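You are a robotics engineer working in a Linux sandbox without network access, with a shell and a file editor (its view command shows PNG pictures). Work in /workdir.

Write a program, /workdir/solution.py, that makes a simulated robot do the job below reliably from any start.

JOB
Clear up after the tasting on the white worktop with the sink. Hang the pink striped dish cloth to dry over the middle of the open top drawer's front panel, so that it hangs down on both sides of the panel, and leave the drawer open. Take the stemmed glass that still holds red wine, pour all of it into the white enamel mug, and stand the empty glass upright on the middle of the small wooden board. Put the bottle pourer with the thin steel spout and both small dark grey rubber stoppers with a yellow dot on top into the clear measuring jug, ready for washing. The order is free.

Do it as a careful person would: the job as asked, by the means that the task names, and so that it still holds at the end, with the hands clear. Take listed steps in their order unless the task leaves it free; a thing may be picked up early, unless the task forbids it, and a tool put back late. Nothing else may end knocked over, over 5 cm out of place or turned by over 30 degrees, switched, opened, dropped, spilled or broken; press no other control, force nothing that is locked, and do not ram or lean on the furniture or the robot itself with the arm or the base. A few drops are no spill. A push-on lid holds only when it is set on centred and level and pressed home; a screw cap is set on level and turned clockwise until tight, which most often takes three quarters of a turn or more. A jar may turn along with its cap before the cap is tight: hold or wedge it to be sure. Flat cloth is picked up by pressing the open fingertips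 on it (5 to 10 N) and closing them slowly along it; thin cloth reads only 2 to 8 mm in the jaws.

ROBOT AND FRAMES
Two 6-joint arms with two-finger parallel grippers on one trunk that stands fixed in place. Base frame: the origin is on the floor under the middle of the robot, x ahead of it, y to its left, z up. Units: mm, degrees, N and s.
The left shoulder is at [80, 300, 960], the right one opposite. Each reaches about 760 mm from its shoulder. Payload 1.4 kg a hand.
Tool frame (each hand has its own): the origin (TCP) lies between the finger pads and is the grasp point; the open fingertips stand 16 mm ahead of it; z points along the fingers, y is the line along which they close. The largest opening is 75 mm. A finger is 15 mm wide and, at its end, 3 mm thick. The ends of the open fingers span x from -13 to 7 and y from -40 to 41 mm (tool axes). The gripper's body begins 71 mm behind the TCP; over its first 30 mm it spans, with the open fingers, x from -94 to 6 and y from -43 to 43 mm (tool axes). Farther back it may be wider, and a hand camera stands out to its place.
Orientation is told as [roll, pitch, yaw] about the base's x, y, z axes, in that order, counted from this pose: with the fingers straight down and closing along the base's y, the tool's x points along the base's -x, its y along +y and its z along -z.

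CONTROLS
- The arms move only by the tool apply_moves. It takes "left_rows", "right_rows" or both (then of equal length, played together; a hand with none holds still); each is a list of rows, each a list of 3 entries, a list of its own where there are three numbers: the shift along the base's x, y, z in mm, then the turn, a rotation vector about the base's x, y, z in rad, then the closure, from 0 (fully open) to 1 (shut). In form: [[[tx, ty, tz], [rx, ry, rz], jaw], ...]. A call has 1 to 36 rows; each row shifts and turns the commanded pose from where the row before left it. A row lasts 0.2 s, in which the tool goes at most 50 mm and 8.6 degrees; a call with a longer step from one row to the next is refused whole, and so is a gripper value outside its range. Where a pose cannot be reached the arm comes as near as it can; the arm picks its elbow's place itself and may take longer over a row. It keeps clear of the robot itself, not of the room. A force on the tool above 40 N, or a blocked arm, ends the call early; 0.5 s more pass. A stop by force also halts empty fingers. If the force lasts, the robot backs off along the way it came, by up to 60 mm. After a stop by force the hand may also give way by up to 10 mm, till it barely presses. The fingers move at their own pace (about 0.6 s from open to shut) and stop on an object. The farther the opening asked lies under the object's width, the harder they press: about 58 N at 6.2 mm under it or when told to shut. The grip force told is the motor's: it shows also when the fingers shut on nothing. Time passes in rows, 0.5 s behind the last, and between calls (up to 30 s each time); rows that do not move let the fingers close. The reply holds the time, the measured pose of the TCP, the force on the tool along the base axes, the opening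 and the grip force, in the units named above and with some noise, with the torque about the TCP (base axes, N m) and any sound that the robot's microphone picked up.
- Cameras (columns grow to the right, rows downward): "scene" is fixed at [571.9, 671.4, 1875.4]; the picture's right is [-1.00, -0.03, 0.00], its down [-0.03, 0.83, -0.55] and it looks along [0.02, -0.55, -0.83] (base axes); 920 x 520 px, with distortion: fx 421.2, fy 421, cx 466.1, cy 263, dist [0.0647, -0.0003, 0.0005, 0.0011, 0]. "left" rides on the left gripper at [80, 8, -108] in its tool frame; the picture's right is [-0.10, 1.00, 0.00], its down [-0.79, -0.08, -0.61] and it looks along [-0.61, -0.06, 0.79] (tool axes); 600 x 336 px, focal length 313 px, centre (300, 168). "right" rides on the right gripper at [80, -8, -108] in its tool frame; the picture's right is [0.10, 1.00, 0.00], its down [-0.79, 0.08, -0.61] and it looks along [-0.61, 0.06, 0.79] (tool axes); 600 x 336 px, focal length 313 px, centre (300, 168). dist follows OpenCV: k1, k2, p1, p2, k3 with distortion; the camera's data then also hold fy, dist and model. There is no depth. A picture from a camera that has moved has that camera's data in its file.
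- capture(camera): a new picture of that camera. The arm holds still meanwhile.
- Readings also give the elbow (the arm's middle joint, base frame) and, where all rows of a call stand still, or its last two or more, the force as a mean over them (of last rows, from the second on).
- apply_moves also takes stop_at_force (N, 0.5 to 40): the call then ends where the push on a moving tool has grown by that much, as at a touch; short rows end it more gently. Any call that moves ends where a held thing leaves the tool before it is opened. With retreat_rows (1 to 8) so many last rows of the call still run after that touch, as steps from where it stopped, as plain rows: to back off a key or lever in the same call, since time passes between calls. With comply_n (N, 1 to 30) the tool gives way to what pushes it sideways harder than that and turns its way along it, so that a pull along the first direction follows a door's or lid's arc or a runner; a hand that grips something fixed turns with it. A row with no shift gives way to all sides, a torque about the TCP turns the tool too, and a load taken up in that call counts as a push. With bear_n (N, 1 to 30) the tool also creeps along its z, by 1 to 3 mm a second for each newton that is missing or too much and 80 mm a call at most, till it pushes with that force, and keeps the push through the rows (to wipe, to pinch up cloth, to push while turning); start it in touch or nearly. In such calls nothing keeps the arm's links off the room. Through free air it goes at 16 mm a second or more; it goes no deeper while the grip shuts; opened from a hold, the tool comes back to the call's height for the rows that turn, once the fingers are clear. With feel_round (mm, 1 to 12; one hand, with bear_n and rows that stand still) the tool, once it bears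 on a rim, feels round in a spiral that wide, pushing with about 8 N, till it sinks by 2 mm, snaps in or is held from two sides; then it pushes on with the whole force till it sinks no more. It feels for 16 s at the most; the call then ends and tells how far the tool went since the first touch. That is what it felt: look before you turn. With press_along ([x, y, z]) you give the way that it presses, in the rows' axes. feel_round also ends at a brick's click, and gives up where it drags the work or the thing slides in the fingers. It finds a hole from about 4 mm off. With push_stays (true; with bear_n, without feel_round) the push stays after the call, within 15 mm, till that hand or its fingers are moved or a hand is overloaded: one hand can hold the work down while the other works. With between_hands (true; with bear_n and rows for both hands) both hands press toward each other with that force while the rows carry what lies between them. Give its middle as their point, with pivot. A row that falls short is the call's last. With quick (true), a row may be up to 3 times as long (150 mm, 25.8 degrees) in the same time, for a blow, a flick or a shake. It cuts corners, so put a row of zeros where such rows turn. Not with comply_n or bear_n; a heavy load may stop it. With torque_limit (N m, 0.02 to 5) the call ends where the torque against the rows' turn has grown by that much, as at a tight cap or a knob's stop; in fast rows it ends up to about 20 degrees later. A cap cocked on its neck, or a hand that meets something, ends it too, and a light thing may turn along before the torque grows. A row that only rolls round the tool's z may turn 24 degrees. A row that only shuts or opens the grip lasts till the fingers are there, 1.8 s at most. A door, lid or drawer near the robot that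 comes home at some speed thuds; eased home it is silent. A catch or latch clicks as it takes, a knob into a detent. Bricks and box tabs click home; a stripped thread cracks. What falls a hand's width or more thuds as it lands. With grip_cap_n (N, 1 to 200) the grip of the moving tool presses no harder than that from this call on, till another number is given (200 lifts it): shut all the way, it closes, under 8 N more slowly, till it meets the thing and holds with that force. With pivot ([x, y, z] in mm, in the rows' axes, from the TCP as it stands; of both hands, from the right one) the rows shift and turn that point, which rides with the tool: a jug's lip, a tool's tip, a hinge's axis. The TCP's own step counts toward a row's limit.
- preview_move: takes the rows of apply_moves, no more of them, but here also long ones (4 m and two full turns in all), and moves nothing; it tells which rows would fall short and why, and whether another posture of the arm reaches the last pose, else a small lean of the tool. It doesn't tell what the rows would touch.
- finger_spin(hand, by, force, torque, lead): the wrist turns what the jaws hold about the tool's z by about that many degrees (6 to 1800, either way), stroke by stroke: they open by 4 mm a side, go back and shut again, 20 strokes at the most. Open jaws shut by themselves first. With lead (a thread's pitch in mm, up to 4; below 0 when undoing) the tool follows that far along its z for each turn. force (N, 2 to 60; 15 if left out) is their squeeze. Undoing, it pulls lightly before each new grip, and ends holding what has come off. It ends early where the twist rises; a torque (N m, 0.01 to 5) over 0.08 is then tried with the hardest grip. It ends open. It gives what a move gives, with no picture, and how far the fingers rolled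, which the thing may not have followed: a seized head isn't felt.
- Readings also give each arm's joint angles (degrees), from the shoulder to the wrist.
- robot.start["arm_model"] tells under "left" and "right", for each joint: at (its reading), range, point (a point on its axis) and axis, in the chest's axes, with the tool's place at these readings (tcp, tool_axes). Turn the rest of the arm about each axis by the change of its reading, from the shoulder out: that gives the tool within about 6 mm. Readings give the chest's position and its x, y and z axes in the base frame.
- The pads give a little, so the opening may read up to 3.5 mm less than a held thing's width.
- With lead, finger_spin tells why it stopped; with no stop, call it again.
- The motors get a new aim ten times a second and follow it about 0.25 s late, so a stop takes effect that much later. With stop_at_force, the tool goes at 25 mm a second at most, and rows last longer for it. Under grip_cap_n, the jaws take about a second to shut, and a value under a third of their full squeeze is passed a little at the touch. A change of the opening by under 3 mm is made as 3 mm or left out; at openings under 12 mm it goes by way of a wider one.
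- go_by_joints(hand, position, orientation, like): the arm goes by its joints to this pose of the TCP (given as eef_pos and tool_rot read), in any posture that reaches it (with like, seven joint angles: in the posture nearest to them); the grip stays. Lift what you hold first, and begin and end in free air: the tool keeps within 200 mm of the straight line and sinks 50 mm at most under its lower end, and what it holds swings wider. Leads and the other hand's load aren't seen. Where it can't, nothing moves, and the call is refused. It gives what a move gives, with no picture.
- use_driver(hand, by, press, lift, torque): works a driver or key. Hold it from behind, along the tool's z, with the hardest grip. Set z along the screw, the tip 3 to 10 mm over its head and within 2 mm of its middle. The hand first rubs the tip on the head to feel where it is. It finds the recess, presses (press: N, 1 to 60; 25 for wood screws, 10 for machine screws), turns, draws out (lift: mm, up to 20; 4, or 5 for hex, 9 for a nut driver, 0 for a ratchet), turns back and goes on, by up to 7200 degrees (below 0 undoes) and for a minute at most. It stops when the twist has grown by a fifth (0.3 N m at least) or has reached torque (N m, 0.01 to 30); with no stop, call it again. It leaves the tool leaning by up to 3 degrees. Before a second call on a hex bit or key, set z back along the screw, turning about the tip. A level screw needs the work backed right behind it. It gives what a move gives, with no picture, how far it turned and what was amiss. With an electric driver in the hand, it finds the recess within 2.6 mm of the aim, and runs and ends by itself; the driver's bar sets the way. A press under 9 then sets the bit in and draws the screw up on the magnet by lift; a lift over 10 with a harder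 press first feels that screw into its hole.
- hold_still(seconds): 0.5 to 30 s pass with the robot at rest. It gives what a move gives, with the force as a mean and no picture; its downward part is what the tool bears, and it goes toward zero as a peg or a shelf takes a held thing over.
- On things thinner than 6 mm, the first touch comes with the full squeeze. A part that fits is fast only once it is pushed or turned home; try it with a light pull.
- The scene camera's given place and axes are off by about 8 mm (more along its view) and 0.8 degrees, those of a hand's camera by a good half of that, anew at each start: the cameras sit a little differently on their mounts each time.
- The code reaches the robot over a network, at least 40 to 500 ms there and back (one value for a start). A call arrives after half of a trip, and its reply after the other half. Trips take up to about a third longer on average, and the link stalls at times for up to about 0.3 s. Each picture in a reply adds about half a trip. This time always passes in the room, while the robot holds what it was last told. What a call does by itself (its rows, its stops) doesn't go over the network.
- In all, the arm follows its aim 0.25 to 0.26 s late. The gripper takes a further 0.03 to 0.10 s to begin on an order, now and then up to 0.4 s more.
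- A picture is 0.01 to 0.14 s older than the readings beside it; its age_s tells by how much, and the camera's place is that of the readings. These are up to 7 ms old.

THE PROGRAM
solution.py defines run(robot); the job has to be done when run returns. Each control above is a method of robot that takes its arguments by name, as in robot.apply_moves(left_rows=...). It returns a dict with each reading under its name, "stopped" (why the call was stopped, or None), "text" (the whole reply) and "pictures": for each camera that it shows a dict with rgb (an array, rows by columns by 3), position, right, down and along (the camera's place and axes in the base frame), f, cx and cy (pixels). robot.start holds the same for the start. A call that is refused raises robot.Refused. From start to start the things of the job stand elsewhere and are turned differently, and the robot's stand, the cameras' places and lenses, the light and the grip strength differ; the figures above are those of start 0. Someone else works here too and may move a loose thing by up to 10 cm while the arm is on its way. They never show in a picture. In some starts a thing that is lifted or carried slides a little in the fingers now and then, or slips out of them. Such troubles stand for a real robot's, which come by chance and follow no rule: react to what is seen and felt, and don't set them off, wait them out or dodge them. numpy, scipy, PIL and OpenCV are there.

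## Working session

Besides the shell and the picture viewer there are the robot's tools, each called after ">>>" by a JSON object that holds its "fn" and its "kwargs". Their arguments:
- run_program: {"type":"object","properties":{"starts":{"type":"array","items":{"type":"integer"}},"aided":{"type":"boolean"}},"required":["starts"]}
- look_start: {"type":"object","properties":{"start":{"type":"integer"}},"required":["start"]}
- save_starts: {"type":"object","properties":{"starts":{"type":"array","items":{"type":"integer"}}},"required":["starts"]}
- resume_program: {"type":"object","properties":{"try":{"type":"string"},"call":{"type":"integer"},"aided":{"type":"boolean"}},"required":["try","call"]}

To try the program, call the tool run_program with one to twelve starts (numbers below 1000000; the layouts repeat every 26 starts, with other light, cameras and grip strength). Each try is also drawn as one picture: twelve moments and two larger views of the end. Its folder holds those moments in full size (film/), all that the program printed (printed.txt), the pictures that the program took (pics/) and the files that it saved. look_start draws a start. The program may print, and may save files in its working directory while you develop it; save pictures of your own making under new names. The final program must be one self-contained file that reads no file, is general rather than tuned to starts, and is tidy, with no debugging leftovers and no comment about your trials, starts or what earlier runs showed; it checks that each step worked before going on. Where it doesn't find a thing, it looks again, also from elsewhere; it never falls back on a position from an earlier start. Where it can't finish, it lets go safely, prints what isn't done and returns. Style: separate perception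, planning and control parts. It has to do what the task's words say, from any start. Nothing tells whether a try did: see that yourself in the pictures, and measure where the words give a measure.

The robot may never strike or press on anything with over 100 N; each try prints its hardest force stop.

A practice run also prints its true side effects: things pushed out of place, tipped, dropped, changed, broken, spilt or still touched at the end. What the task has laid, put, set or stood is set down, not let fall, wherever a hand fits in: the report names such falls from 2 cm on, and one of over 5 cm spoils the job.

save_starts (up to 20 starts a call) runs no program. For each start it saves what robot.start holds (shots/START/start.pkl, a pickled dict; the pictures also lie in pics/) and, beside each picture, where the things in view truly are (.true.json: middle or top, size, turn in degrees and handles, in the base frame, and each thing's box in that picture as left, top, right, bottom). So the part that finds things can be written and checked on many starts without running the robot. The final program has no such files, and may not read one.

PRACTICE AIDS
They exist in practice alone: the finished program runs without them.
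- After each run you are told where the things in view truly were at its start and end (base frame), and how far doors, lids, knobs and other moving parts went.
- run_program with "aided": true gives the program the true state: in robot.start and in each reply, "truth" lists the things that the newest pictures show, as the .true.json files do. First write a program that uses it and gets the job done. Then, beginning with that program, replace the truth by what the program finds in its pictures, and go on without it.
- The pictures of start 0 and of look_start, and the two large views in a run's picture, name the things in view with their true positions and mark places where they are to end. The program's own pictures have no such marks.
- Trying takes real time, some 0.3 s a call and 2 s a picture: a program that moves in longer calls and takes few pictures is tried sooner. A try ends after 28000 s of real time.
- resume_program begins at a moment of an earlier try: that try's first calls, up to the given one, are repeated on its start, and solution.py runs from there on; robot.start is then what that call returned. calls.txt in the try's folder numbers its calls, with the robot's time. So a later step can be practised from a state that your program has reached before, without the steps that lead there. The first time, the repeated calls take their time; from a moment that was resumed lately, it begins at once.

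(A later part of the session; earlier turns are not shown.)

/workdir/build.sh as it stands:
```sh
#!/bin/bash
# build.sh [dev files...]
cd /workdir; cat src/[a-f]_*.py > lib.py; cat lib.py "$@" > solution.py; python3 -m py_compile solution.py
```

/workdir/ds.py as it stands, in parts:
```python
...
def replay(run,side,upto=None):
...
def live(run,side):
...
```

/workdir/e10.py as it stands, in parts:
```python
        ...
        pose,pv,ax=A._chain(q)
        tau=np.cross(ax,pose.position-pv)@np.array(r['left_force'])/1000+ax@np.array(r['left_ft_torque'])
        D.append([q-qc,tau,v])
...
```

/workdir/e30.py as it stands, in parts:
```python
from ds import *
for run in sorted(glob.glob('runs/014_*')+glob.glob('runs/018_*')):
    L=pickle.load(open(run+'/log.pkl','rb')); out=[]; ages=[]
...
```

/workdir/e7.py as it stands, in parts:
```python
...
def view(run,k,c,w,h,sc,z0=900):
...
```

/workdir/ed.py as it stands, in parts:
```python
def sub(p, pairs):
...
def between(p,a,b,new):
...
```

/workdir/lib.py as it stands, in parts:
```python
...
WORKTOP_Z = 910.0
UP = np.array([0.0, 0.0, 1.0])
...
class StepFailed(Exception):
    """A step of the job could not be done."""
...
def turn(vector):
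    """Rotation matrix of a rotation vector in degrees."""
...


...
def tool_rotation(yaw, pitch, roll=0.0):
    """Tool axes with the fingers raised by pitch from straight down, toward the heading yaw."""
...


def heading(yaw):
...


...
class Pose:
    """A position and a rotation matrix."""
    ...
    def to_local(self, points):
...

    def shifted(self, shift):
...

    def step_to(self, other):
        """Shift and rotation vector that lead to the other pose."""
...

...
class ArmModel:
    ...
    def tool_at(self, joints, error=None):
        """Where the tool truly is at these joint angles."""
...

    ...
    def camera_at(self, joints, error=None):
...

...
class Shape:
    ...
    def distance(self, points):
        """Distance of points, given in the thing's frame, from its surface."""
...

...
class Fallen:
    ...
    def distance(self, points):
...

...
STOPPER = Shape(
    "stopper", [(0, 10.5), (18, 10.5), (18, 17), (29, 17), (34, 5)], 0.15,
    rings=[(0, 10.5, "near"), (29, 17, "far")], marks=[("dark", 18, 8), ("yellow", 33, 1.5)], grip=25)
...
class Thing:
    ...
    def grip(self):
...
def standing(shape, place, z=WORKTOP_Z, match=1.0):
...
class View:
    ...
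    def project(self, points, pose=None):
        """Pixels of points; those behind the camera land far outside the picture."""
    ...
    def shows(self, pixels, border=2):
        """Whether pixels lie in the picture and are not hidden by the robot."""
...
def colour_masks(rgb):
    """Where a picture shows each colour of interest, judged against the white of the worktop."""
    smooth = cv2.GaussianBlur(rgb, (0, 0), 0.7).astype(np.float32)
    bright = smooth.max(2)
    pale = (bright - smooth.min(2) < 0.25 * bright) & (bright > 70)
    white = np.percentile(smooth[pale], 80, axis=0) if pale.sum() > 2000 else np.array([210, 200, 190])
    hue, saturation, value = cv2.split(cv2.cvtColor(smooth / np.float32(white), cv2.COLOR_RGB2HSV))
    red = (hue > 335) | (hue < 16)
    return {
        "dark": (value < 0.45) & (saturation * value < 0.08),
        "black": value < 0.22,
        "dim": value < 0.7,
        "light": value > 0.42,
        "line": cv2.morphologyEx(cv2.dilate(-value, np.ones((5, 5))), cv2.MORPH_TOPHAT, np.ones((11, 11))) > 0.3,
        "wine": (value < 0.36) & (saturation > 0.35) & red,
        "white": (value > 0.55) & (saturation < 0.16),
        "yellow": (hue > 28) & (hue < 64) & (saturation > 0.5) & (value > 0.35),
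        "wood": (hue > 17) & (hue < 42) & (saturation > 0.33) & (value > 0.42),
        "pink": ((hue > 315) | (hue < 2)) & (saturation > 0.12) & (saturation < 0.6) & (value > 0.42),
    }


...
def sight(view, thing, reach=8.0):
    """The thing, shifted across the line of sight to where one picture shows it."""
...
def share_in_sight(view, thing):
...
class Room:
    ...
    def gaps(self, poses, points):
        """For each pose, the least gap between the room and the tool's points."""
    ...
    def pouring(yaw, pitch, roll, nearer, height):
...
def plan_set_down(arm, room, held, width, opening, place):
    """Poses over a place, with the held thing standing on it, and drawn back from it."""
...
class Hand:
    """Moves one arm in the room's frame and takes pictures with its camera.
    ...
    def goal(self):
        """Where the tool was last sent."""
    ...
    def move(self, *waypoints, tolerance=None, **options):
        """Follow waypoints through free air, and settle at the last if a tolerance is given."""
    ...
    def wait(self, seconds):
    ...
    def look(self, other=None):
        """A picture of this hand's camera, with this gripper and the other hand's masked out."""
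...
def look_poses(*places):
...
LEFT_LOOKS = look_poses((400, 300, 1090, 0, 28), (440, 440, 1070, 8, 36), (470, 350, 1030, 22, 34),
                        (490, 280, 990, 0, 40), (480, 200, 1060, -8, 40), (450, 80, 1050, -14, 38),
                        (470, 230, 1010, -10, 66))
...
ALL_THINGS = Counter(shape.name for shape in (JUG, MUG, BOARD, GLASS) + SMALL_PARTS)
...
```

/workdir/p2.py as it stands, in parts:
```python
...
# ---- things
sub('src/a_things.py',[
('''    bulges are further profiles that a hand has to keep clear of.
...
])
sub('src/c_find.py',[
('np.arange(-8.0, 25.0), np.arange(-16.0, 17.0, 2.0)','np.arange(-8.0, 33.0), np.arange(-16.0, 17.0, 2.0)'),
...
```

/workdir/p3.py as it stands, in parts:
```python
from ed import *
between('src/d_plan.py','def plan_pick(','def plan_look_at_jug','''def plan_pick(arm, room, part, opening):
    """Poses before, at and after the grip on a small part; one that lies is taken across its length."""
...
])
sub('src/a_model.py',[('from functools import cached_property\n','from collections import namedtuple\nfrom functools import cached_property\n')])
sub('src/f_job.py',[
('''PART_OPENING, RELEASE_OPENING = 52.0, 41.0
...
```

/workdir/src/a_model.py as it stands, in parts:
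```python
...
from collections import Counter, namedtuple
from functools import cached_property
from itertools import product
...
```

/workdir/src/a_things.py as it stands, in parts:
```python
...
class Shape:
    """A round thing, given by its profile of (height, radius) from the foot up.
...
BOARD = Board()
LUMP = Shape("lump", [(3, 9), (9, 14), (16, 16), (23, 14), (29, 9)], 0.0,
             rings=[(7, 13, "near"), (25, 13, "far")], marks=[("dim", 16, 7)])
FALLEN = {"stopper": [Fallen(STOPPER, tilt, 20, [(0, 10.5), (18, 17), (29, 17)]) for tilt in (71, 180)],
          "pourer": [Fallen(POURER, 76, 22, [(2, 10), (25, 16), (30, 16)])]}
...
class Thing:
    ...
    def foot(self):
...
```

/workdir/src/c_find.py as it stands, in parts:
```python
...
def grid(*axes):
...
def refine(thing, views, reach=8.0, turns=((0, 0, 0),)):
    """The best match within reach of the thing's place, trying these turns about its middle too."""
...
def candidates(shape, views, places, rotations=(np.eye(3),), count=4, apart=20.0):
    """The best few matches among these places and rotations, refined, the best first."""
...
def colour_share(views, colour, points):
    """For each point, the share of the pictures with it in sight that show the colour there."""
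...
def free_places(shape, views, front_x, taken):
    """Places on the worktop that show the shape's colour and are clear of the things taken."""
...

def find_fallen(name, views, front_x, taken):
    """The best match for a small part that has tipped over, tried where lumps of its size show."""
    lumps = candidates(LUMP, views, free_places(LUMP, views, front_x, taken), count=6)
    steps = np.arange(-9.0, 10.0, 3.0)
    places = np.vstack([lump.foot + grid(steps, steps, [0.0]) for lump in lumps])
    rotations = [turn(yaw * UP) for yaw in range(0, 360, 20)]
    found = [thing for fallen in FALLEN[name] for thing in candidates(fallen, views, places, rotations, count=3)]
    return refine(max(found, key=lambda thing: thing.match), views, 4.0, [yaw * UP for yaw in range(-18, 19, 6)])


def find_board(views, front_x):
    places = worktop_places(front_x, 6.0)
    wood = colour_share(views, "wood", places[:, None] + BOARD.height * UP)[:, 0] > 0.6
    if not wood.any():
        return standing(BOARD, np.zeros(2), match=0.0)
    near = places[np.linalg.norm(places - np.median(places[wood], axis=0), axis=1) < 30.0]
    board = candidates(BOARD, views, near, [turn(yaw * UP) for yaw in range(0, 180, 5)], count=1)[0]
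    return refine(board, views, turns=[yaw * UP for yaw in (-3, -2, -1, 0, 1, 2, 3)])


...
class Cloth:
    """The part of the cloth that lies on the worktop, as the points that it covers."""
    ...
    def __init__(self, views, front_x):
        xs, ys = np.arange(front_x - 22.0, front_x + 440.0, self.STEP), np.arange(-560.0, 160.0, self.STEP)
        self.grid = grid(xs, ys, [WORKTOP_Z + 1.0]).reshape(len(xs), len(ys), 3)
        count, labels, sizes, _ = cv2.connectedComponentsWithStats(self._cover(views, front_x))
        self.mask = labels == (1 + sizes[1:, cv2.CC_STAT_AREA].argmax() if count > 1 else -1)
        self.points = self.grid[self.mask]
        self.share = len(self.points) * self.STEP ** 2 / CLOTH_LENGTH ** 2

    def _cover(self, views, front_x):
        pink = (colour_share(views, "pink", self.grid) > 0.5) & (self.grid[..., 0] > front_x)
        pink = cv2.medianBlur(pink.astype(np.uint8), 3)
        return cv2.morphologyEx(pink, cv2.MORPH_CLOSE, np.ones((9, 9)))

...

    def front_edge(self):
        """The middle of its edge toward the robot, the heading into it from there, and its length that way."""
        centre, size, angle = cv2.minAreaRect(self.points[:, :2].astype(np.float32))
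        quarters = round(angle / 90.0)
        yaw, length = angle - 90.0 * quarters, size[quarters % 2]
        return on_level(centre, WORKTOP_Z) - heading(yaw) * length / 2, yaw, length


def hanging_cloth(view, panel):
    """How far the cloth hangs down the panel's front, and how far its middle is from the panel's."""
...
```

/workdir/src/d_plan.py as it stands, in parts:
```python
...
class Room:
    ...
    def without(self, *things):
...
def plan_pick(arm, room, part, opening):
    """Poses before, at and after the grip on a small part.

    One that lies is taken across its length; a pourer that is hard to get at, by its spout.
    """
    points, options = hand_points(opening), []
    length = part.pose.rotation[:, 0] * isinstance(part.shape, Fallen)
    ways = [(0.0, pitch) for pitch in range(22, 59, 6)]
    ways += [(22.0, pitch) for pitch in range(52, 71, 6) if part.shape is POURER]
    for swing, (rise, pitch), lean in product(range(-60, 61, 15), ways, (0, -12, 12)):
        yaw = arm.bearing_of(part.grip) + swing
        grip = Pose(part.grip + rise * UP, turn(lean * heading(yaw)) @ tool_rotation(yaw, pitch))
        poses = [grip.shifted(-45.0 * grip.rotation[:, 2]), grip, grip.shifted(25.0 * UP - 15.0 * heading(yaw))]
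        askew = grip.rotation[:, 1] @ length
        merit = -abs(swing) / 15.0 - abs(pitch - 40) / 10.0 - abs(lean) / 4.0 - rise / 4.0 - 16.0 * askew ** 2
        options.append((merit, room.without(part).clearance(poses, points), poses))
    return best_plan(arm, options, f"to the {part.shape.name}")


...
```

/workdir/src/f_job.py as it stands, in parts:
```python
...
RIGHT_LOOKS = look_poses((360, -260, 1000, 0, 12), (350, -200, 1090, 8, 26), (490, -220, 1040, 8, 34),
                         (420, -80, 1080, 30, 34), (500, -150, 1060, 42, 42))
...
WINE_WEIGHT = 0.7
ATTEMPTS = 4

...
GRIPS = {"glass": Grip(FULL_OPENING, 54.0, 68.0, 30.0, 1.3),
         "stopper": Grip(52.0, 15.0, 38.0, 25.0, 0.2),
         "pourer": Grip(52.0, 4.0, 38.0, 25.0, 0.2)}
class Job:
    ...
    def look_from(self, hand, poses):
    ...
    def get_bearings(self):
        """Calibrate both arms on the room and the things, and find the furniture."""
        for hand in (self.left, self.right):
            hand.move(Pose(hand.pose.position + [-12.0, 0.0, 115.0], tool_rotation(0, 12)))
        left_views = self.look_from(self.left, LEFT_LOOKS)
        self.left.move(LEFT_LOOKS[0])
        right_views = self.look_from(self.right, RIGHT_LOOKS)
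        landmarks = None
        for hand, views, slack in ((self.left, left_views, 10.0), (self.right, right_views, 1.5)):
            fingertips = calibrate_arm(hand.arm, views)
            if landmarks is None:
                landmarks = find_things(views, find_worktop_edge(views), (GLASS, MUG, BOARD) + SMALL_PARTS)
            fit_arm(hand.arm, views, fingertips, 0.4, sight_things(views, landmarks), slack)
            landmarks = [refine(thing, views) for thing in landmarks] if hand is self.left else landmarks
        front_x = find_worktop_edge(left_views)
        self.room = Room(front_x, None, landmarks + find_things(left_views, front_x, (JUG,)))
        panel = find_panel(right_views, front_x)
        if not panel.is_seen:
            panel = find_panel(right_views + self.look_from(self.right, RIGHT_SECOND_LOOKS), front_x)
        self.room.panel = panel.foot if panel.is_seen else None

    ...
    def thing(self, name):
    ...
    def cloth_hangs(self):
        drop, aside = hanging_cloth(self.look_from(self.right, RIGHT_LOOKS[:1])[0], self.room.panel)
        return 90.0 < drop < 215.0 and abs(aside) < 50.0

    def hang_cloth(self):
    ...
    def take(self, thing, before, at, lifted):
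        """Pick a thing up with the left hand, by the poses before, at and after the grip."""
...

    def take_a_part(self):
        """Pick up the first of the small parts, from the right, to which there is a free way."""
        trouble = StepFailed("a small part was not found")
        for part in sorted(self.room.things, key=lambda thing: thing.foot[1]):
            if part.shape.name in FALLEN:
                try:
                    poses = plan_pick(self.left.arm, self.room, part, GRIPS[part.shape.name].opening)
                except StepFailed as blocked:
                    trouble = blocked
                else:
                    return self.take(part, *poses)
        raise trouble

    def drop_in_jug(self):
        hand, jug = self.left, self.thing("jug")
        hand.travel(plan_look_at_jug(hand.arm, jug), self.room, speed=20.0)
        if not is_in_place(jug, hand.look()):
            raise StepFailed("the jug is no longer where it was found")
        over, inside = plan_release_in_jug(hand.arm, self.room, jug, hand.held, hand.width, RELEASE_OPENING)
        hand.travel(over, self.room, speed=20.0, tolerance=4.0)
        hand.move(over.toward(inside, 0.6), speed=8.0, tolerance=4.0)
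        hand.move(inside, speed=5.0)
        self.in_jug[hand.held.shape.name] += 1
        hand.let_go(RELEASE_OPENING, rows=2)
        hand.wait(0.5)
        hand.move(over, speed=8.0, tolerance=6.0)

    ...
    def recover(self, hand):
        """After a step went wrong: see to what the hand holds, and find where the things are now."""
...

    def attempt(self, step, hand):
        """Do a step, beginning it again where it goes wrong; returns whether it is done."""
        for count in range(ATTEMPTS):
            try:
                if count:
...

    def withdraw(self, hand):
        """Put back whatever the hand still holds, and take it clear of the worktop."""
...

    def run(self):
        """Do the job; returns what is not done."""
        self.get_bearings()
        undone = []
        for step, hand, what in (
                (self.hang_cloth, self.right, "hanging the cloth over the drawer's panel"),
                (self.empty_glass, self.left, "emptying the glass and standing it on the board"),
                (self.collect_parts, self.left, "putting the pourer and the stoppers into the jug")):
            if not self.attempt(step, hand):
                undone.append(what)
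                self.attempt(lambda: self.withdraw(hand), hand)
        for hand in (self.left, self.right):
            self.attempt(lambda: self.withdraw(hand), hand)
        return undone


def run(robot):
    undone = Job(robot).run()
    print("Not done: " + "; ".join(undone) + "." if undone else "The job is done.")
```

```bash
cd /workdir; cat > x8.py <<'E'
def experiment(robot):
    h = Hand(robot, 'left')
    h.move(Pose(h.pose.position + [-12.0, 0.0, 115.0], tool_rotation(0, 12)))
    near = Pose([597, 303.5, 985], turn([0, 0, -63]) @ tool_rotation(0, 40))
    for pose, kw in [(p, dict(speed=40., swing=8.)) for p in LEFT_LOOKS[:5]] + [(near, {}), (LEFT_LOOKS[4], {}), (near, {}), (LEFT_LOOKS[4], {}), (near, dict(tolerance=3.5))]:
        h.move(pose, **kw); r0 = h.reading; f = h.force
        a = h.look(); h.wait(1.0); b = h.look()
        ga, gb = (cv2.cvtColor(v.rgb, cv2.COLOR_RGB2GRAY) for v in (a, b))
        p = cv2.goodFeaturesToTrack(ga, 200, 0.02, 8, mask=1 - cv2.dilate(a.hidden, np.ones((25, 25))))
        q, st, _ = cv2.calcOpticalFlowPyrLK(ga, gb, p, None)
        d = np.linalg.norm(q - p, axis=-1)[st > 0]
        print('flow px', np.round(np.percentile(d, [50, 90]), 2).tolist(), 'pose', *np.round(a.pose.step_to(b.pose), 2).tolist(), 'F', f, 'age', robot.log[-3][2]['pictures']['left']['age_s'])
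E
./build.sh src/dev_log.py x8.py
```

```text
(no output)
```

>>> {"fn": "run_program", "kwargs": {"starts": [231], "aided": true}}

```text
start 231: the program ran to its end; ended at 27 s after 21 calls; force stops 0; side effects: none; picture: runs/019_start231/film.png
truly, at the start (base frame, mm): dish cloth middle [721.0, -199.0, 911.0], its own corners [[563.0, -354.0, 907.0], [865.0, -357.0, 911.0], [873.0, -53.0, 911.0], [571.0, -51.0, 910.0]], 100% lying open; used tasting glass middle [650.0, 200.0, 986.0], turned 0.0 degrees; enamel mug middle [785.0, 190.0, 950.0], turned 0.0 degrees; wooden box lid middle [636.0, 53.0, 915.0], turned -74.0 degrees; vacuum stopper middle [610.0, 280.0, 927.0], turned 0.0 degrees; measuring jug middle [626.0, 475.0, 984.0], turned 90.0 degrees; vacuum stopper middle [610.0, 340.0, 927.0], turned 0.0 degrees; bottle pourer middle [687.0, 310.0, 948.0], turned 0.0 degrees; top drawer middle [674.0, -209.0, 787.0], slid to 150.0 (shut 0.0, open 475.0); opened wine bottle middle [355.0, -665.0, 1030.0], turned 180.0 degrees; opened wine bottle middle [245.0, -665.0, 1030.0], turned 180.0 degrees
truly, at the end (base frame, mm): dish cloth middle [721.0, -199.0, 911.0], its own corners [[563.0, -354.0, 907.0], [865.0, -357.0, 911.0], [873.0, -53.0, 911.0], [571.0, -51.0, 910.0]], 100% lying open; used tasting glass middle [650.0, 200.0, 986.0], turned 0.0 degrees; enamel mug middle [785.0, 190.0, 950.0], turned 0.0 degrees; wooden box lid middle [636.0, 53.0, 915.0], turned -74.0 degrees; vacuum stopper middle [610.0, 280.0, 927.0], turned 0.0 degrees; measuring jug middle [626.0, 475.0, 984.0], turned 90.0 degrees; vacuum stopper middle [610.0, 340.0, 927.0], turned 0.0 degrees; bottle pourer middle [687.0, 310.0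, 948.0], turned 0.0 degrees; top drawer middle [674.0, -209.0, 787.0], slid to 150.0 (shut 0.0, open 475.0); opened wine bottle middle [355.0, -665.0, 1030.0], turned 180.0 degrees; opened wine bottle middle [245.0, -665.0, 1030.0], turned 180.0 degrees
truly, parts that move: top drawer slides from 0 (shut) to 475 (open) mm: 150 at the start, 150 to 150 on the way, 150 at the end
flow px [0.26, 0.74] pose [-0.0, -0.0, 0.1] [-0.0, -0.03, 0.0] F [-1.   0.2 -3.1] age 0.128
flow px [0.23, 0.36] pose [0.1, 0.1, -0.0] [0.0, -0.02, 0.01] F [-3.5 -1.6 -2.8] age 0.131
flow px [0.13, 0.26] pose [-0.0, 0.0, -0.0] [0.0, 0.01, -0.0] F [-4.   0.8 -0.8] age 0.129
flow px [0.39, 3.2] pose [-0.1, 0.0, 0.0] [0.0, 0.01, -0.01] F [ 3.5 -0.1  1.6] age 0.125
flow px [0.25, 0.66] pose [0.1, -0.1, -0.0] [-0.0, -0.02, -0.01] F [-4.7  1.8 -2.6] age 0.12
Traceback (most recent call last):
  File "solution.py", line 1759, in run
    try: experiment(robot)
         ~~~~~~~~~~^^^^^^^
  File "solution.py", line 1773, in experiment
    h.move(pose, **kw); r0 = h.reading; f = h.force
    ~~~~~~^^^^^^^^^^^^
  File "solution.py", line 1294, in move
    stopped = self.follow(waypoints, **options)
  File "solution.py", line 1261, in follow
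    raise StepFailed(f"the {self.side} arm cannot reach {np.round(waypoints[-1].position)}")
<run_path>.StepFailed: the left arm cannot reach [597. 304. 985.]
```

```bash
cd /workdir; python3 - <<'E'
s=open('x8.py').read()
s=s.replace("near = Pose([597, 303.5, 985], turn([0, 0, -63]) @ tool_rotation(0, 40))","near = h.arm.tool_at(np.array([-7.2, 46.5, 42.5, 69.5, 55.5, -62.1])); print(near.position)")
s=s.replace("LEFT_LOOKS[:5]","LEFT_LOOKS[4:5]")
open('x8.py','w').write(s)
E
./build.sh src/dev_log.py x8.py; python3 - <<'E'
from ds import *
L,A,V=live('runs/018_start231','left')
for i in (169,171,193,194,195,196):
    print(i,L[i][2]['time'],len(L[i][1]['left_rows']),L[i][2]['left_force'])
print(A.error)
E
```

```text
169 346.6 6 [1.6, -0.7, 0.1]
171 355.3 13 [-12.2, -2.6, -4.5]
193 399.5 13 [-10.7, -3.1, -4.2]
194 401.3 5 [-9.5, -2.1, -3.6]
195 403.2 5 [7.7, 1.9, 1.9]
196 405.0 5 [2.3, -0.2, -1.5]
[-0.8 -1.  -0.   5.6 -2.4 -2.9  0.5  0.3  0.6 23.9 -0.2 -4.7  3.3 -0.6  3.1 -0.2 -0.2  0. ]
```

>>> {"fn": "run_program", "kwargs": {"starts": [231], "aided": true}}

```text
start 231: the program ran to its end; ended at 38 s after 25 calls; force stops 0; side effects: none; picture: runs/020_start231/film.png
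truly, at the start (base frame, mm): dish cloth middle [721.0, -199.0, 911.0], its own corners [[563.0, -354.0, 907.0], [865.0, -357.0, 911.0], [873.0, -53.0, 911.0], [571.0, -51.0, 910.0]], 100% lying open; used tasting glass middle [650.0, 200.0, 986.0], turned 0.0 degrees; enamel mug middle [785.0, 190.0, 950.0], turned 0.0 degrees; wooden box lid middle [636.0, 53.0, 915.0], turned -74.0 degrees; vacuum stopper middle [610.0, 280.0, 927.0], turned 0.0 degrees; measuring jug middle [626.0, 475.0, 984.0], turned 90.0 degrees; vacuum stopper middle [610.0, 340.0, 927.0], turned 0.0 degrees; bottle pourer middle [687.0, 310.0, 948.0], turned 0.0 degrees; top drawer middle [674.0, -209.0, 787.0], slid to 150.0 (shut 0.0, open 475.0); opened wine bottle middle [355.0, -665.0, 1030.0], turned 180.0 degrees; opened wine bottle middle [245.0, -665.0, 1030.0], turned 180.0 degrees
truly, at the end (base frame, mm): dish cloth middle [721.0, -199.0, 911.0], its own corners [[563.0, -354.0, 907.0], [865.0, -357.0, 911.0], [873.0, -53.0, 911.0], [571.0, -51.0, 910.0]], 100% lying open; used tasting glass middle [650.0, 200.0, 986.0], turned 0.0 degrees; enamel mug middle [785.0, 190.0, 950.0], turned 0.0 degrees; wooden box lid middle [636.0, 53.0, 915.0], turned -74.0 degrees; vacuum stopper middle [610.0, 280.0, 927.0], turned 0.0 degrees; measuring jug middle [626.0, 475.0, 984.0], turned 90.0 degrees; vacuum stopper middle [610.0, 340.0, 927.0], turned 0.0 degrees; bottle pourer middle [687.0, 310.0, 948.0], turned 0.0 degrees; top drawer middle [674.0, -209.0, 787.0], slid to 150.0 (shut 0.0, open 475.0); opened wine bottle middle [355.0, -665.0, 1030.0], turned 180.0 degrees; opened wine bottle middle [245.0, -665.0, 1030.0], turned 180.0 degrees
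truly, parts that move: top drawer slides from 0 (shut) to 475 (open) mm: 150 at the start, 150 to 150 on the way, 150 at the end
[584.2 303.4 978.2]
flow px [0.18, 0.36] pose [-0.0, 0.0, -0.0] [0.0, 0.01, -0.01] F [1.5 0.1 2. ] age 0.112
flow px [0.18, 0.42] pose [0.01, 0.0, -0.01] [-0.0, -0.0, 0.01] F [-12.6  -3.   -4.2] age 0.12
flow px [0.33, 1.23] pose [0.0, 0.0, 0.1] [-0.01, -0.03, -0.01] F [ 1.4  0.  -0.7] age 0.13
flow px [1.08, 2.0] pose [0.11, 0.1, 0.19] [0.0, -0.04, 0.01] F [-4.3 -1.  -3. ] age 0.125
flow px [0.31, 0.96] pose [0.0, -0.1, 0.1] [-0.01, -0.02, -0.01] F [-2.7  1.9 -2.7] age 0.113
flow px [0.25, 0.44] pose [0.1, 0.0, -0.0] [0.0, -0.02, 0.01] F [-8.5 -2.6 -4.5] age 0.12
```

```bash
cd /workdir; cat > e31.py <<'E'
from ds import *
def rows(run,err=None):
    L,A,V=replay(run,'left'); A.error=err if err is not None else L[0][2]['cal'][0]
    for v in V:
        v.pose=A.camera_at(v.joints); tool=A.tool_at(v.joints)
        for t in v.truth or []:
            if 'stopper' in t['name'] and t.get('tilt',0)<3 and np.linalg.norm(tool.position-t['centre'])<75 and abs(t['centre'][2]-927)<2 and v.width>45:
                s=standing(STOPPER,t['centre'])
                if share_in_sight(v,s)<.8: continue
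                r=sight(v,s,21.)
                prev=[r_ for n,k,r_ in L[:v.call] if 'left_force' in r_][-1]
                print(run[5:],v.call,'shift',r.foot-s.foot,round(r.match,2),'F',np.array(prev['left_force']),prev['left_ft_torque'],'q',v.joints.round())
                break
    return A.error
e=rows('runs/018_start231'); rows('runs/020_start231',e)
for run in sorted(glob.glob('runs/014_*'))[1:]+['runs/018_start230','runs/018_start233']: rows(run)
E
timeout 550 python3 -u e31.py
```

```text
018_start231 172 shift [12.7 -1.6 14.3] 0.42 F [-12.2  -2.6  -4.5] [0.04, -0.01, 0.05] q [ -7.  50.  38.  70.  56. -62.]
018_start231 197 shift [ 4.6 -0.1  4.3] 0.41 F [ 2.3 -0.2 -1.5] [0.08, -0.02, -0.04] q [ -7.  49.  39.  70.  55. -62.]
018_start231 275 shift [0. 0. 0.] 0.22 F [-3.9  0.3 -0.6] [0.0, 0.07, -0.05] q [  8.  19. 102.   3. 126.  28.]
020_start231 7 shift [2.9 0.6 1.6] 0.39 F [-12.6  -3.   -4.2] [0.06, -0.05, 0.04] q [ -7.  46.  44.  68.  55. -62.]
020_start231 9 shift [2.9 0.6 1.6] 0.38 F [-6.5 -1.5 -1.6] [0.02, -0.03, 0.03] q [ -7.  46.  44.  68.  55. -62.]
020_start231 15 shift [3.1 0.1 2.9] 0.37 F [-4.3 -1.  -3. ] [0.04, 0.06, 0.11] q [ -7.  47.  43.  70.  56. -62.]
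020_start231 17 shift [3.1 0.1 2.9] 0.4 F [-7.8 -1.7 -3.2] [0.06, 0.04, 0.08] q [ -7.  47.  43.  70.  56. -62.]
020_start231 23 shift [2.9 0.7 1.6] 0.37 F [-8.5 -2.6 -4.5] [0.05, -0.04, 0.08] q [ -7.  45.  45.  68.  56. -62.]
020_start231 25 shift [2.9 0.7 1.6] 0.36 F [-8.4 -3.2 -3.9] [0.06, -0.03, 0.06] q [ -7.  45.  45.  68.  56. -62.]
014_start209 99 shift [-0.4  3.   0.2] 0.35 F [-7.   0.  -1.7] [0.0, 0.08, -0.07] q [  5.  32.  73.  38. 101.  14.]
014_start209 147 shift [-1.   1.3 -1.4] 0.3 F [-4.4  0.2 -0.8] [0.01, 0.09, -0.05] q [  6.  24.  95.  11. 123.  25.]
014_start210 109 shift [-0.4  3.   0.2] 0.32 F [-5.7  0.1 -1.9] [0.01, 0.02, -0.09] q [  6.  27.  78.  32. 102.  17.]
014_start210 162 shift [-1.   1.3 -1.3] 0.35 F [-4.9 -0.2 -0.9] [0.02, 0.08, -0.05] q [  6.  21. 100.   6. 124.  28.]
014_start211 103 shift [-0.2  1.5  0.1] 0.31 F [-6.5 -0.1 -1.3] [0.01, 0.07, 0.03] q [  5.  25.  81.  29. 101.  18.]
014_start211 148 shift [-1.2  1.3 -2.8] 0.29 F [-5.   0.3  0.3] [-0.03, 0.03, -0.03] q [  6.  19. 102.   3. 123.  28.]
014_start212 105 shift [0.2 3.  1.5] 0.32 F [-5.5  0.8 -1.7] [-0.06, 0.04, -0.05] q [  5.  30.  74.  36. 100.  10.]
014_start212 152 shift [-0.8  1.3  0.1] 0.16 F [-4.4  0.9 -0.5] [-0.05, 0.07, -0.03] q [  6.  23.  96.   9. 122.  20.]
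014_start213 98 shift [-0.8  3.  -1.2] 0.34 F [-8.8  0.6 -1.4] [0.01, -0.04, -0.03] q [  7.  25.  87.  23. 105.  14.]
014_start213 141 shift [-1.   1.3 -1.3] 0.3 F [-6.2  1.1 -0.8] [-0.05, 0.03, -0.07] q [  7.  24.  96.   9. 125.  25.]
014_start215 100 shift [-1.1  2.9 -1.2] 0.32 F [-5.5  0.2 -0.5] [-0.01, 0.0, -0.08] q [  6.  26.  81.  30. 102.  15.]
014_start215 144 shift [-1.2  1.3 -2.8] 0.33 F [-3.5  0.1  0.2] [-0.03, 0.1, -0.04] q [  7.  20. 102.   3. 124.  25.]
014_start216 118 shift [-1.5  4.5 -2.5] 0.41 F [-2.1  0.4 -0.1] [-0.02, 0.1, -0.08] q [  7.  22.  90.  19. 105.  15.]
014_start216 164 shift [-2.6  4.  -2.5] 0.39 F [-4.   0.8  0.2] [0.02, 0.08, -0.05] q [  7.  20. 101.   5. 125.  26.]
018_start230 129 shift [2.5 1.7 0.3] 0.29 F [-9.4 -3.4 -3.7] [0.03, -0.03, 0.06] q [ -9.  50.  41.  68.  49. -68.]
018_start230 151 shift [0.8 2.9 0.2] 0.38 F [-5.4  0.7 -1.4] [0.02, 0.03, 0.06] q [13. 29. 76. 32. 93. -2.]
018_start230 218 shift [-0.2  0.  -1.5] 0.11 F [-3.2  0.9 -0.2] [0.01, 0.06, -0.08] q [  8.  20. 100.   6. 126.  22.]
018_start233 179 shift [1.2 0.9 0.1] 0.38 F [ 6.8 -0.1  3. ] [0.05, 0.06, 0.07] q [ -4.  48.  40.  67.  65. -45.]
018_start233 207 shift [0.4 0.5 1.4] 0.34 F [-0.9  1.   0.1] [0.0, 0.01, -0.01] q [ 12.  53.  32.  76. 128.  67.]
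018_start233 253 shift [-1.   1.3 -1.4] 0.35 F [-5.1  0.6 -0.7] [0.04, -0.03, 0.03] q [  7.  22.  99.   6. 125.  26.]
```

```bash
cd /workdir; cat ed.py; python3 - <<'E'
from ed import *
sub('src/a_things.py',[
('''LUMP = Shape("lump", [(3, 9), (9, 14), (16, 16), (23, 14), (29, 9)], 0.0,
             rings=[(7, 13, "near"), (25, 13, "far")], marks=[("dim", 16, 7)])
''','''LUMPS = {name: Shape(name, [(3, 9), (9, 14), (16, 16), (23, 14), (29, 9)], 0.12,
                     rings=[(7, 13, "near"), (25, 13, "far")], marks=[("dim", 16, 7)], grip=17)
         for name in ("stopper", "pourer")}
''')])
between('src/c_find.py','def find_fallen(','def find_board(','''def find_fallen(name, views, front_x, taken):
    """A small part that has tipped over: as it lies if that shows, or else as a lump of its size."""
    lumps = candidates(LUMPS[name], views, free_places(LUMPS[name], views, front_x, taken), count=6)
    steps = np.arange(-9.0, 10.0, 3.0)
    places = np.vstack([lump.foot + grid(steps, steps, [0.0]) for lump in lumps])
    rotations = [turn(yaw * UP) for yaw in range(0, 360, 20)]
    found = [thing for shape in FALLEN[name] for thing in candidates(shape, views, places, rotations, 3)]
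    best = max(found, key=lambda thing: thing.match)
    best = refine(best, views, 4.0, [yaw * UP for yaw in range(-18, 19, 6)])
    return best if best.is_seen else lumps[0]


''')
sub('src/c_find.py',[
('''        self.grid = grid(xs, ys, [WORKTOP_Z + 1.0]).reshape(len(xs), len(ys), 3)
        count, labels, sizes, _ = cv2.connectedComponentsWithStats(self._cover(views, front_x))
''','''        self.grid = grid(xs, ys, [WORKTOP_Z + 1.0]).reshape(len(xs), len(ys), 3)
        self.worktop = self.grid[..., 0] > front_x
        cover = cv2.medianBlur(self._pink(views).astype(np.uint8), 3)
        cover = cv2.morphologyEx(cover, cv2.MORPH_CLOSE, np.ones((9, 9)))
        count, labels, sizes, _ = cv2.connectedComponentsWithStats(cover)
'''),])
between('src/c_find.py','    def _cover(self','    def front_edge(','''    def _pink(self, views):
        return (colour_share(views, "pink", self.grid) > 0.5) & self.worktop

    def is_still_there(self, view):
        """Whether a near picture shows it where it was found."""
        near = np.linalg.norm(self.grid - view.pose.position, axis=2) < 330.0
        near &= view.shows(view.project(self.grid))
        core = near & (cv2.erode(self.mask.astype(np.uint8), np.ones((7, 7))) > 0)
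        outside = cv2.dilate(self.mask.astype(np.uint8), np.ones((7, 7))) == 0
        pink = near & self._pink([view])
        return pink[core].sum() >= 0.5 * core.sum() and pink[outside].sum() < 0.06 * pink.sum()

''')
sub('src/d_plan.py',[
('''        merit = -abs(swing) / 15.0 - abs(pitch - 40) / 10.0 - abs(lean) / 4.0 - rise / 4.0 - 16.0 * askew ** 2
''','''        merit = -(swing / 20.0) ** 2 - abs(pitch - 40) / 10.0 - (abs(lean) + rise) / 4.0 - 20.0 * askew ** 2
''')])
sub('src/f_job.py',[
('ATTEMPTS = 4','ATTEMPTS = 6'),
('''        drop, aside = hanging_cloth(self.look_from(self.right, RIGHT_LOOKS[:1])[0], self.room.panel)
        return 90.0 < drop < 215.0 and abs(aside) < 50.0
''','''        views = self.look_from(self.right, RIGHT_LOOKS[:1])
        drop, aside = hanging_cloth(views[0], self.room.panel)
        return 60.0 < drop < 215.0 and abs(aside) < 50.0 and Cloth(views, self.room.front_x).share < 0.02
'''),
('hand.move(Pose(hand.pose.position + [-12.0, 0.0, 115.0], tool_rotation(0, 12)))',
 'hand.move(Pose(hand.arm.home_pose.position + [-12.0, 0.0, 115.0], tool_rotation(0, 12)))'),
])
between('src/f_job.py','    def take_a_part(','    def drop_in_jug(','''    def take_a_part(self):
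        """Pick up the first small part, from the right, that is free or is hemmed in only by its like."""
        parts = [thing for thing in self.room.things if thing.shape.name in FALLEN]
        parts.sort(key=lambda part: part.foot[1])
        trouble = StepFailed("a small part was not found")
        for room, part in product((self.room, self.room.without(*parts)), parts):
            try:
                poses = plan_pick(self.left.arm, room, part, GRIPS[part.shape.name].opening)
            except StepFailed as blocked:
                trouble = blocked
            else:
                return self.take(part, *poses)
        raise trouble

''')
E
grep -n "LUMP" src/*.py; ./build.sh; cat > e32.py <<'E'
from ds import *
for run in sorted(glob.glob('runs/014_*')+glob.glob('runs/018_*')):
    L,A,V=live(run,'right'); out=[]
    d=[l for l in open(run+'/detail.txt')]
    fx=float([l for l in d if 'get_bearings' in l][0].split()[2])
    for l in d:
        if 'hanging_cloth' in l:
            c=int(l.split()[0][1:]); v=[v for v in V if v.call==c][0]
            out.append((l.split('hanging_cloth')[1].strip(),round(Cloth([v],fx).share,3)))
    print(run,out)
L,A,V=live('runs/018_start231','right')
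print([v.call for v in V])
W=[v for v in V if 49<=v.call<=59]; c=Cloth(W,577.); print(c.share,c.front_edge(),c.is_still_there([v for v in V if v.call>59][0]))
E
python3 e32.py
```

```text
def sub(p, pairs):
    s=open(p).read()
    for a,b in pairs:
        assert a in s,(p,a[:60]); s=s.replace(a,b)
    open(p,'w').write(s)
def between(p,a,b,new):
    s=open(p).read(); i=s.index(a); j=s.index(b,i) if b else len(s); open(p,'w').write(s[:i]+new+s[j:])
src/a_things.py:177:LUMPS = {name: Shape(name, [(3, 9), (9, 14), (16, 16), (23, 14), (29, 9)], 0.12,
src/c_find.py:211:    lumps = candidates(LUMPS[name], views, free_places(LUMPS[name], views, front_x, taken), count=6)
runs/014_start208 [('(190.0, 4.0)', 0.0)]
runs/014_start209 [('(166.0, -16.0)', 0.0)]
runs/014_start210 [('(198.0, -4.0)', 0.0)]
runs/014_start211 [('(198.0, -8.0)', 0.0)]
runs/014_start212 [('(182.0, -4.0)', 0.0)]
runs/014_start213 [('(170.0, -4.0)', 0.0)]
runs/014_start215 [('(182.0, -26.0)', 0.0)]
runs/014_start216 [('(174.0, -20.04)', 0.0)]
runs/018_start230 [('(146.0, -22.0)', 0.0)]
runs/018_start231 [('(0.0, 0.0)', 0.305)]
runs/018_start232 [('(174.0, -16.0)', 0.0)]
runs/018_start233 [('(0.0, 0.0)', 0.393), ('(82.0, -8.0)', 0.0)]
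[19, 21, 23, 25, 27, 29, 31, 33, 35, 47, 49, 51, 53, 55, 57, 59, 61, 63, 65, 67, 69, 71, 73, 75, 77, 79, 81, 83, 85, 87, 89, 128, 156, 162]
0.4524444444444444 (array([ 579., -214.,  910.]), 0.0, 148.0) True
```

```bash
cd /workdir; python3 - <<'E'
from ed import *
between('src/f_job.py','    def attempt(self','    def withdraw(','''    def attempt(self, step, hand=None):
        """Do a step, beginning it again where it goes wrong; returns whether it is done."""
        for count in range(ATTEMPTS):
            try:
                if count and hand:
                    self.recover(hand)
                step()
                return True
            except (StepFailed, self.robot.Refused) as trouble:
                print(f"Trouble: {trouble}.")
        return False

''')
between('src/f_job.py','    def run(self):','def run(robot)','''    def run(self):
        """Do the job; returns what is not done."""
        steps = {"hanging the cloth over the drawer's panel": (self.hang_cloth, self.right),
                 "emptying the glass and standing it on the board": (self.empty_glass, self.left),
                 "putting the pourer and the stoppers into the jug": (self.collect_parts, self.left)}
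        if not self.attempt(self.get_bearings):
            return list(steps)
        undone = []
        for what, (step, hand) in steps.items():
            if not self.attempt(step, hand):
                undone.append(what)
                self.attempt(partial(self.withdraw, hand), hand)
        for hand in (self.left, self.right):
            self.attempt(partial(self.withdraw, hand), hand)
        return undone


''')
sub('src/a_model.py',[('from functools import cached_property','from functools import cached_property, partial')])
E
./build.sh; awk 'length>110{print FILENAME":"FNR": "$0}' src/[a-f]_*.py; python3 -m pyflakes solution.py 2>&1 | head
```

```text
src/c_find.py:23:         "line": cv2.morphologyEx(cv2.dilate(-value, np.ones((5, 5))), cv2.MORPH_TOPHAT, np.ones((11, 11))) > 0.3,
src/c_find.py:59:     agreement = (found[..., 0] * (dx * dx - dy * dy) + found[..., 1] * 2 * dx * dy) / (dx * dx + dy * dy + 1e-9)
src/c_find.py:281:         """The middle of its edge toward the robot, the heading into it from there, and its length that way."""
src/d_plan.py:95:             gaps[near] = np.minimum(gaps[near], thing.shape.distance(thing.pose.to_local(world[near])) + allowance)
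src/d_plan.py:142:         away = np.array([[np.linalg.norm(pose.position - end.position) for end in (start, goal)] for pose in poses])
src/d_plan.py:167:         poses = [grip.shifted(-45.0 * grip.rotation[:, 2]), grip, grip.shifted(25.0 * UP - 15.0 * heading(yaw))]
src/d_plan.py:235:             excess = max(excess, pose.position[2] - pouring(yaw, pitch, side * roll, nearer, lowest).position[2])
src/d_plan.py:251:         poses = [down.shifted(25.0 * UP - 3.0 * heading(yaw)), down, down.shifted(4.0 * UP - 75.0 * heading(yaw))]
src/f_job.py:18: RIGHT_SECOND_LOOKS = look_poses((440, -330, 1070, 0, 34), (370, -150, 1010, -8, 14), (450, -120, 1070, -5, 36))
src/f_job.py:95:         unseen = ALL_THINGS - Counter(thing.shape.name for thing in self.room.things + [self.left.held] if thing)
src/f_job.py:192:         return plan_set_down(hand.arm, self.room, hand.held, hand.width, GRIPS[hand.held.shape.name].opening, place)
python3.13: No module named pyflakes
```

```bash
cd /workdir; python3 - <<'E'
from ed import *
sub('src/c_find.py',[
('''    red = (hue > 335) | (hue < 16)
''','''    red = (hue > 335) | (hue < 16)
    groove = cv2.morphologyEx(cv2.dilate(-value, np.ones((5, 5))), cv2.MORPH_TOPHAT, np.ones((11, 11)))
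'''),
('"line": cv2.morphologyEx(cv2.dilate(-value, np.ones((5, 5))), cv2.MORPH_TOPHAT, np.ones((11, 11))) > 0.3,','"line": groove > 0.3,'),
('''    agreement = (found[..., 0] * (dx * dx - dy * dy) + found[..., 1] * 2 * dx * dy) / (dx * dx + dy * dy + 1e-9)
''','''    agreement = found[..., 0] * (dx * dx - dy * dy) + found[..., 1] * 2 * dx * dy
    agreement /= dx * dx + dy * dy + 1e-9
'''),
('"""The middle of its edge toward the robot, the heading into it from there, and its length that way."""','"""The middle of its near edge, the heading into it from there, and its length that way."""'),
])
sub('src/d_plan.py',[
('''            gaps[near] = np.minimum(gaps[near], thing.shape.distance(thing.pose.to_local(world[near])) + allowance)
''','''            distances = thing.shape.distance(thing.pose.to_local(world[near]))
            gaps[near] = np.minimum(gaps[near], distances + allowance)
'''),
('''        away = np.array([[np.linalg.norm(pose.position - end.position) for end in (start, goal)] for pose in poses])
''','''        places = np.array([pose.position for pose in poses])
        away = np.linalg.norm(places[:, None] - [start.position, goal.position], axis=2)
'''),
('''        poses = [grip.shifted(-45.0 * grip.rotation[:, 2]), grip, grip.shifted(25.0 * UP - 15.0 * heading(yaw))]
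''','''        poses = [grip.shifted(-45.0 * grip.rotation[:, 2]), grip,
                 grip.shifted(25.0 * UP - 15.0 * heading(yaw))]
'''),
('''            excess = max(excess, pose.position[2] - pouring(yaw, pitch, side * roll, nearer, lowest).position[2])
''','''            ideal = pouring(yaw, pitch, side * roll, nearer, lowest)
            excess = max(excess, pose.position[2] - ideal.position[2])
'''),
('''        poses = [down.shifted(25.0 * UP - 3.0 * heading(yaw)), down, down.shifted(4.0 * UP - 75.0 * heading(yaw))]
''','''        poses = [down.shifted(25.0 * UP - 3.0 * heading(yaw)), down,
                 down.shifted(4.0 * UP - 75.0 * heading(yaw))]
'''),
])
sub('src/f_job.py',[
('''RIGHT_SECOND_LOOKS = look_poses((440, -330, 1070, 0, 34), (370, -150, 1010, -8, 14), (450, -120, 1070, -5, 36))
''','''RIGHT_SECOND_LOOKS = look_poses((440, -330, 1070, 0, 34), (370, -150, 1010, -8, 14),
                                (450, -120, 1070, -5, 36))
'''),
('''        unseen = ALL_THINGS - Counter(thing.shape.name for thing in self.room.things + [self.left.held] if thing)
''','''        known = filter(None, self.room.things + [self.left.held])
        unseen = ALL_THINGS - Counter(thing.shape.name for thing in known)
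'''),
('''        return plan_set_down(hand.arm, self.room, hand.held, hand.width, GRIPS[hand.held.shape.name].opening, place)
''','''        opening = GRIPS[hand.held.shape.name].opening
        return plan_set_down(hand.arm, self.room, hand.held, hand.width, opening, place)
'''),
])
E
./build.sh src/dev_log.py x5.py; python3 - <<'E'
import ast,re
src=open('/workdir/lib.py').read(); t=ast.parse(src)
names=set()
for n in ast.walk(t):
    if isinstance(n,(ast.FunctionDef,ast.ClassDef)): names.add(n.name)
    if isinstance(n,ast.Assign):
        for g in n.targets:
            for m in ast.walk(g):
                if isinstance(m,ast.Name): names.add(m.id)
                if isinstance(m,ast.Attribute): names.add(m.attr)
print([n for n in names if len(re.findall(r'\b'+n+r'\b',src))<2])
E
```

```text
['__matmul__']
```

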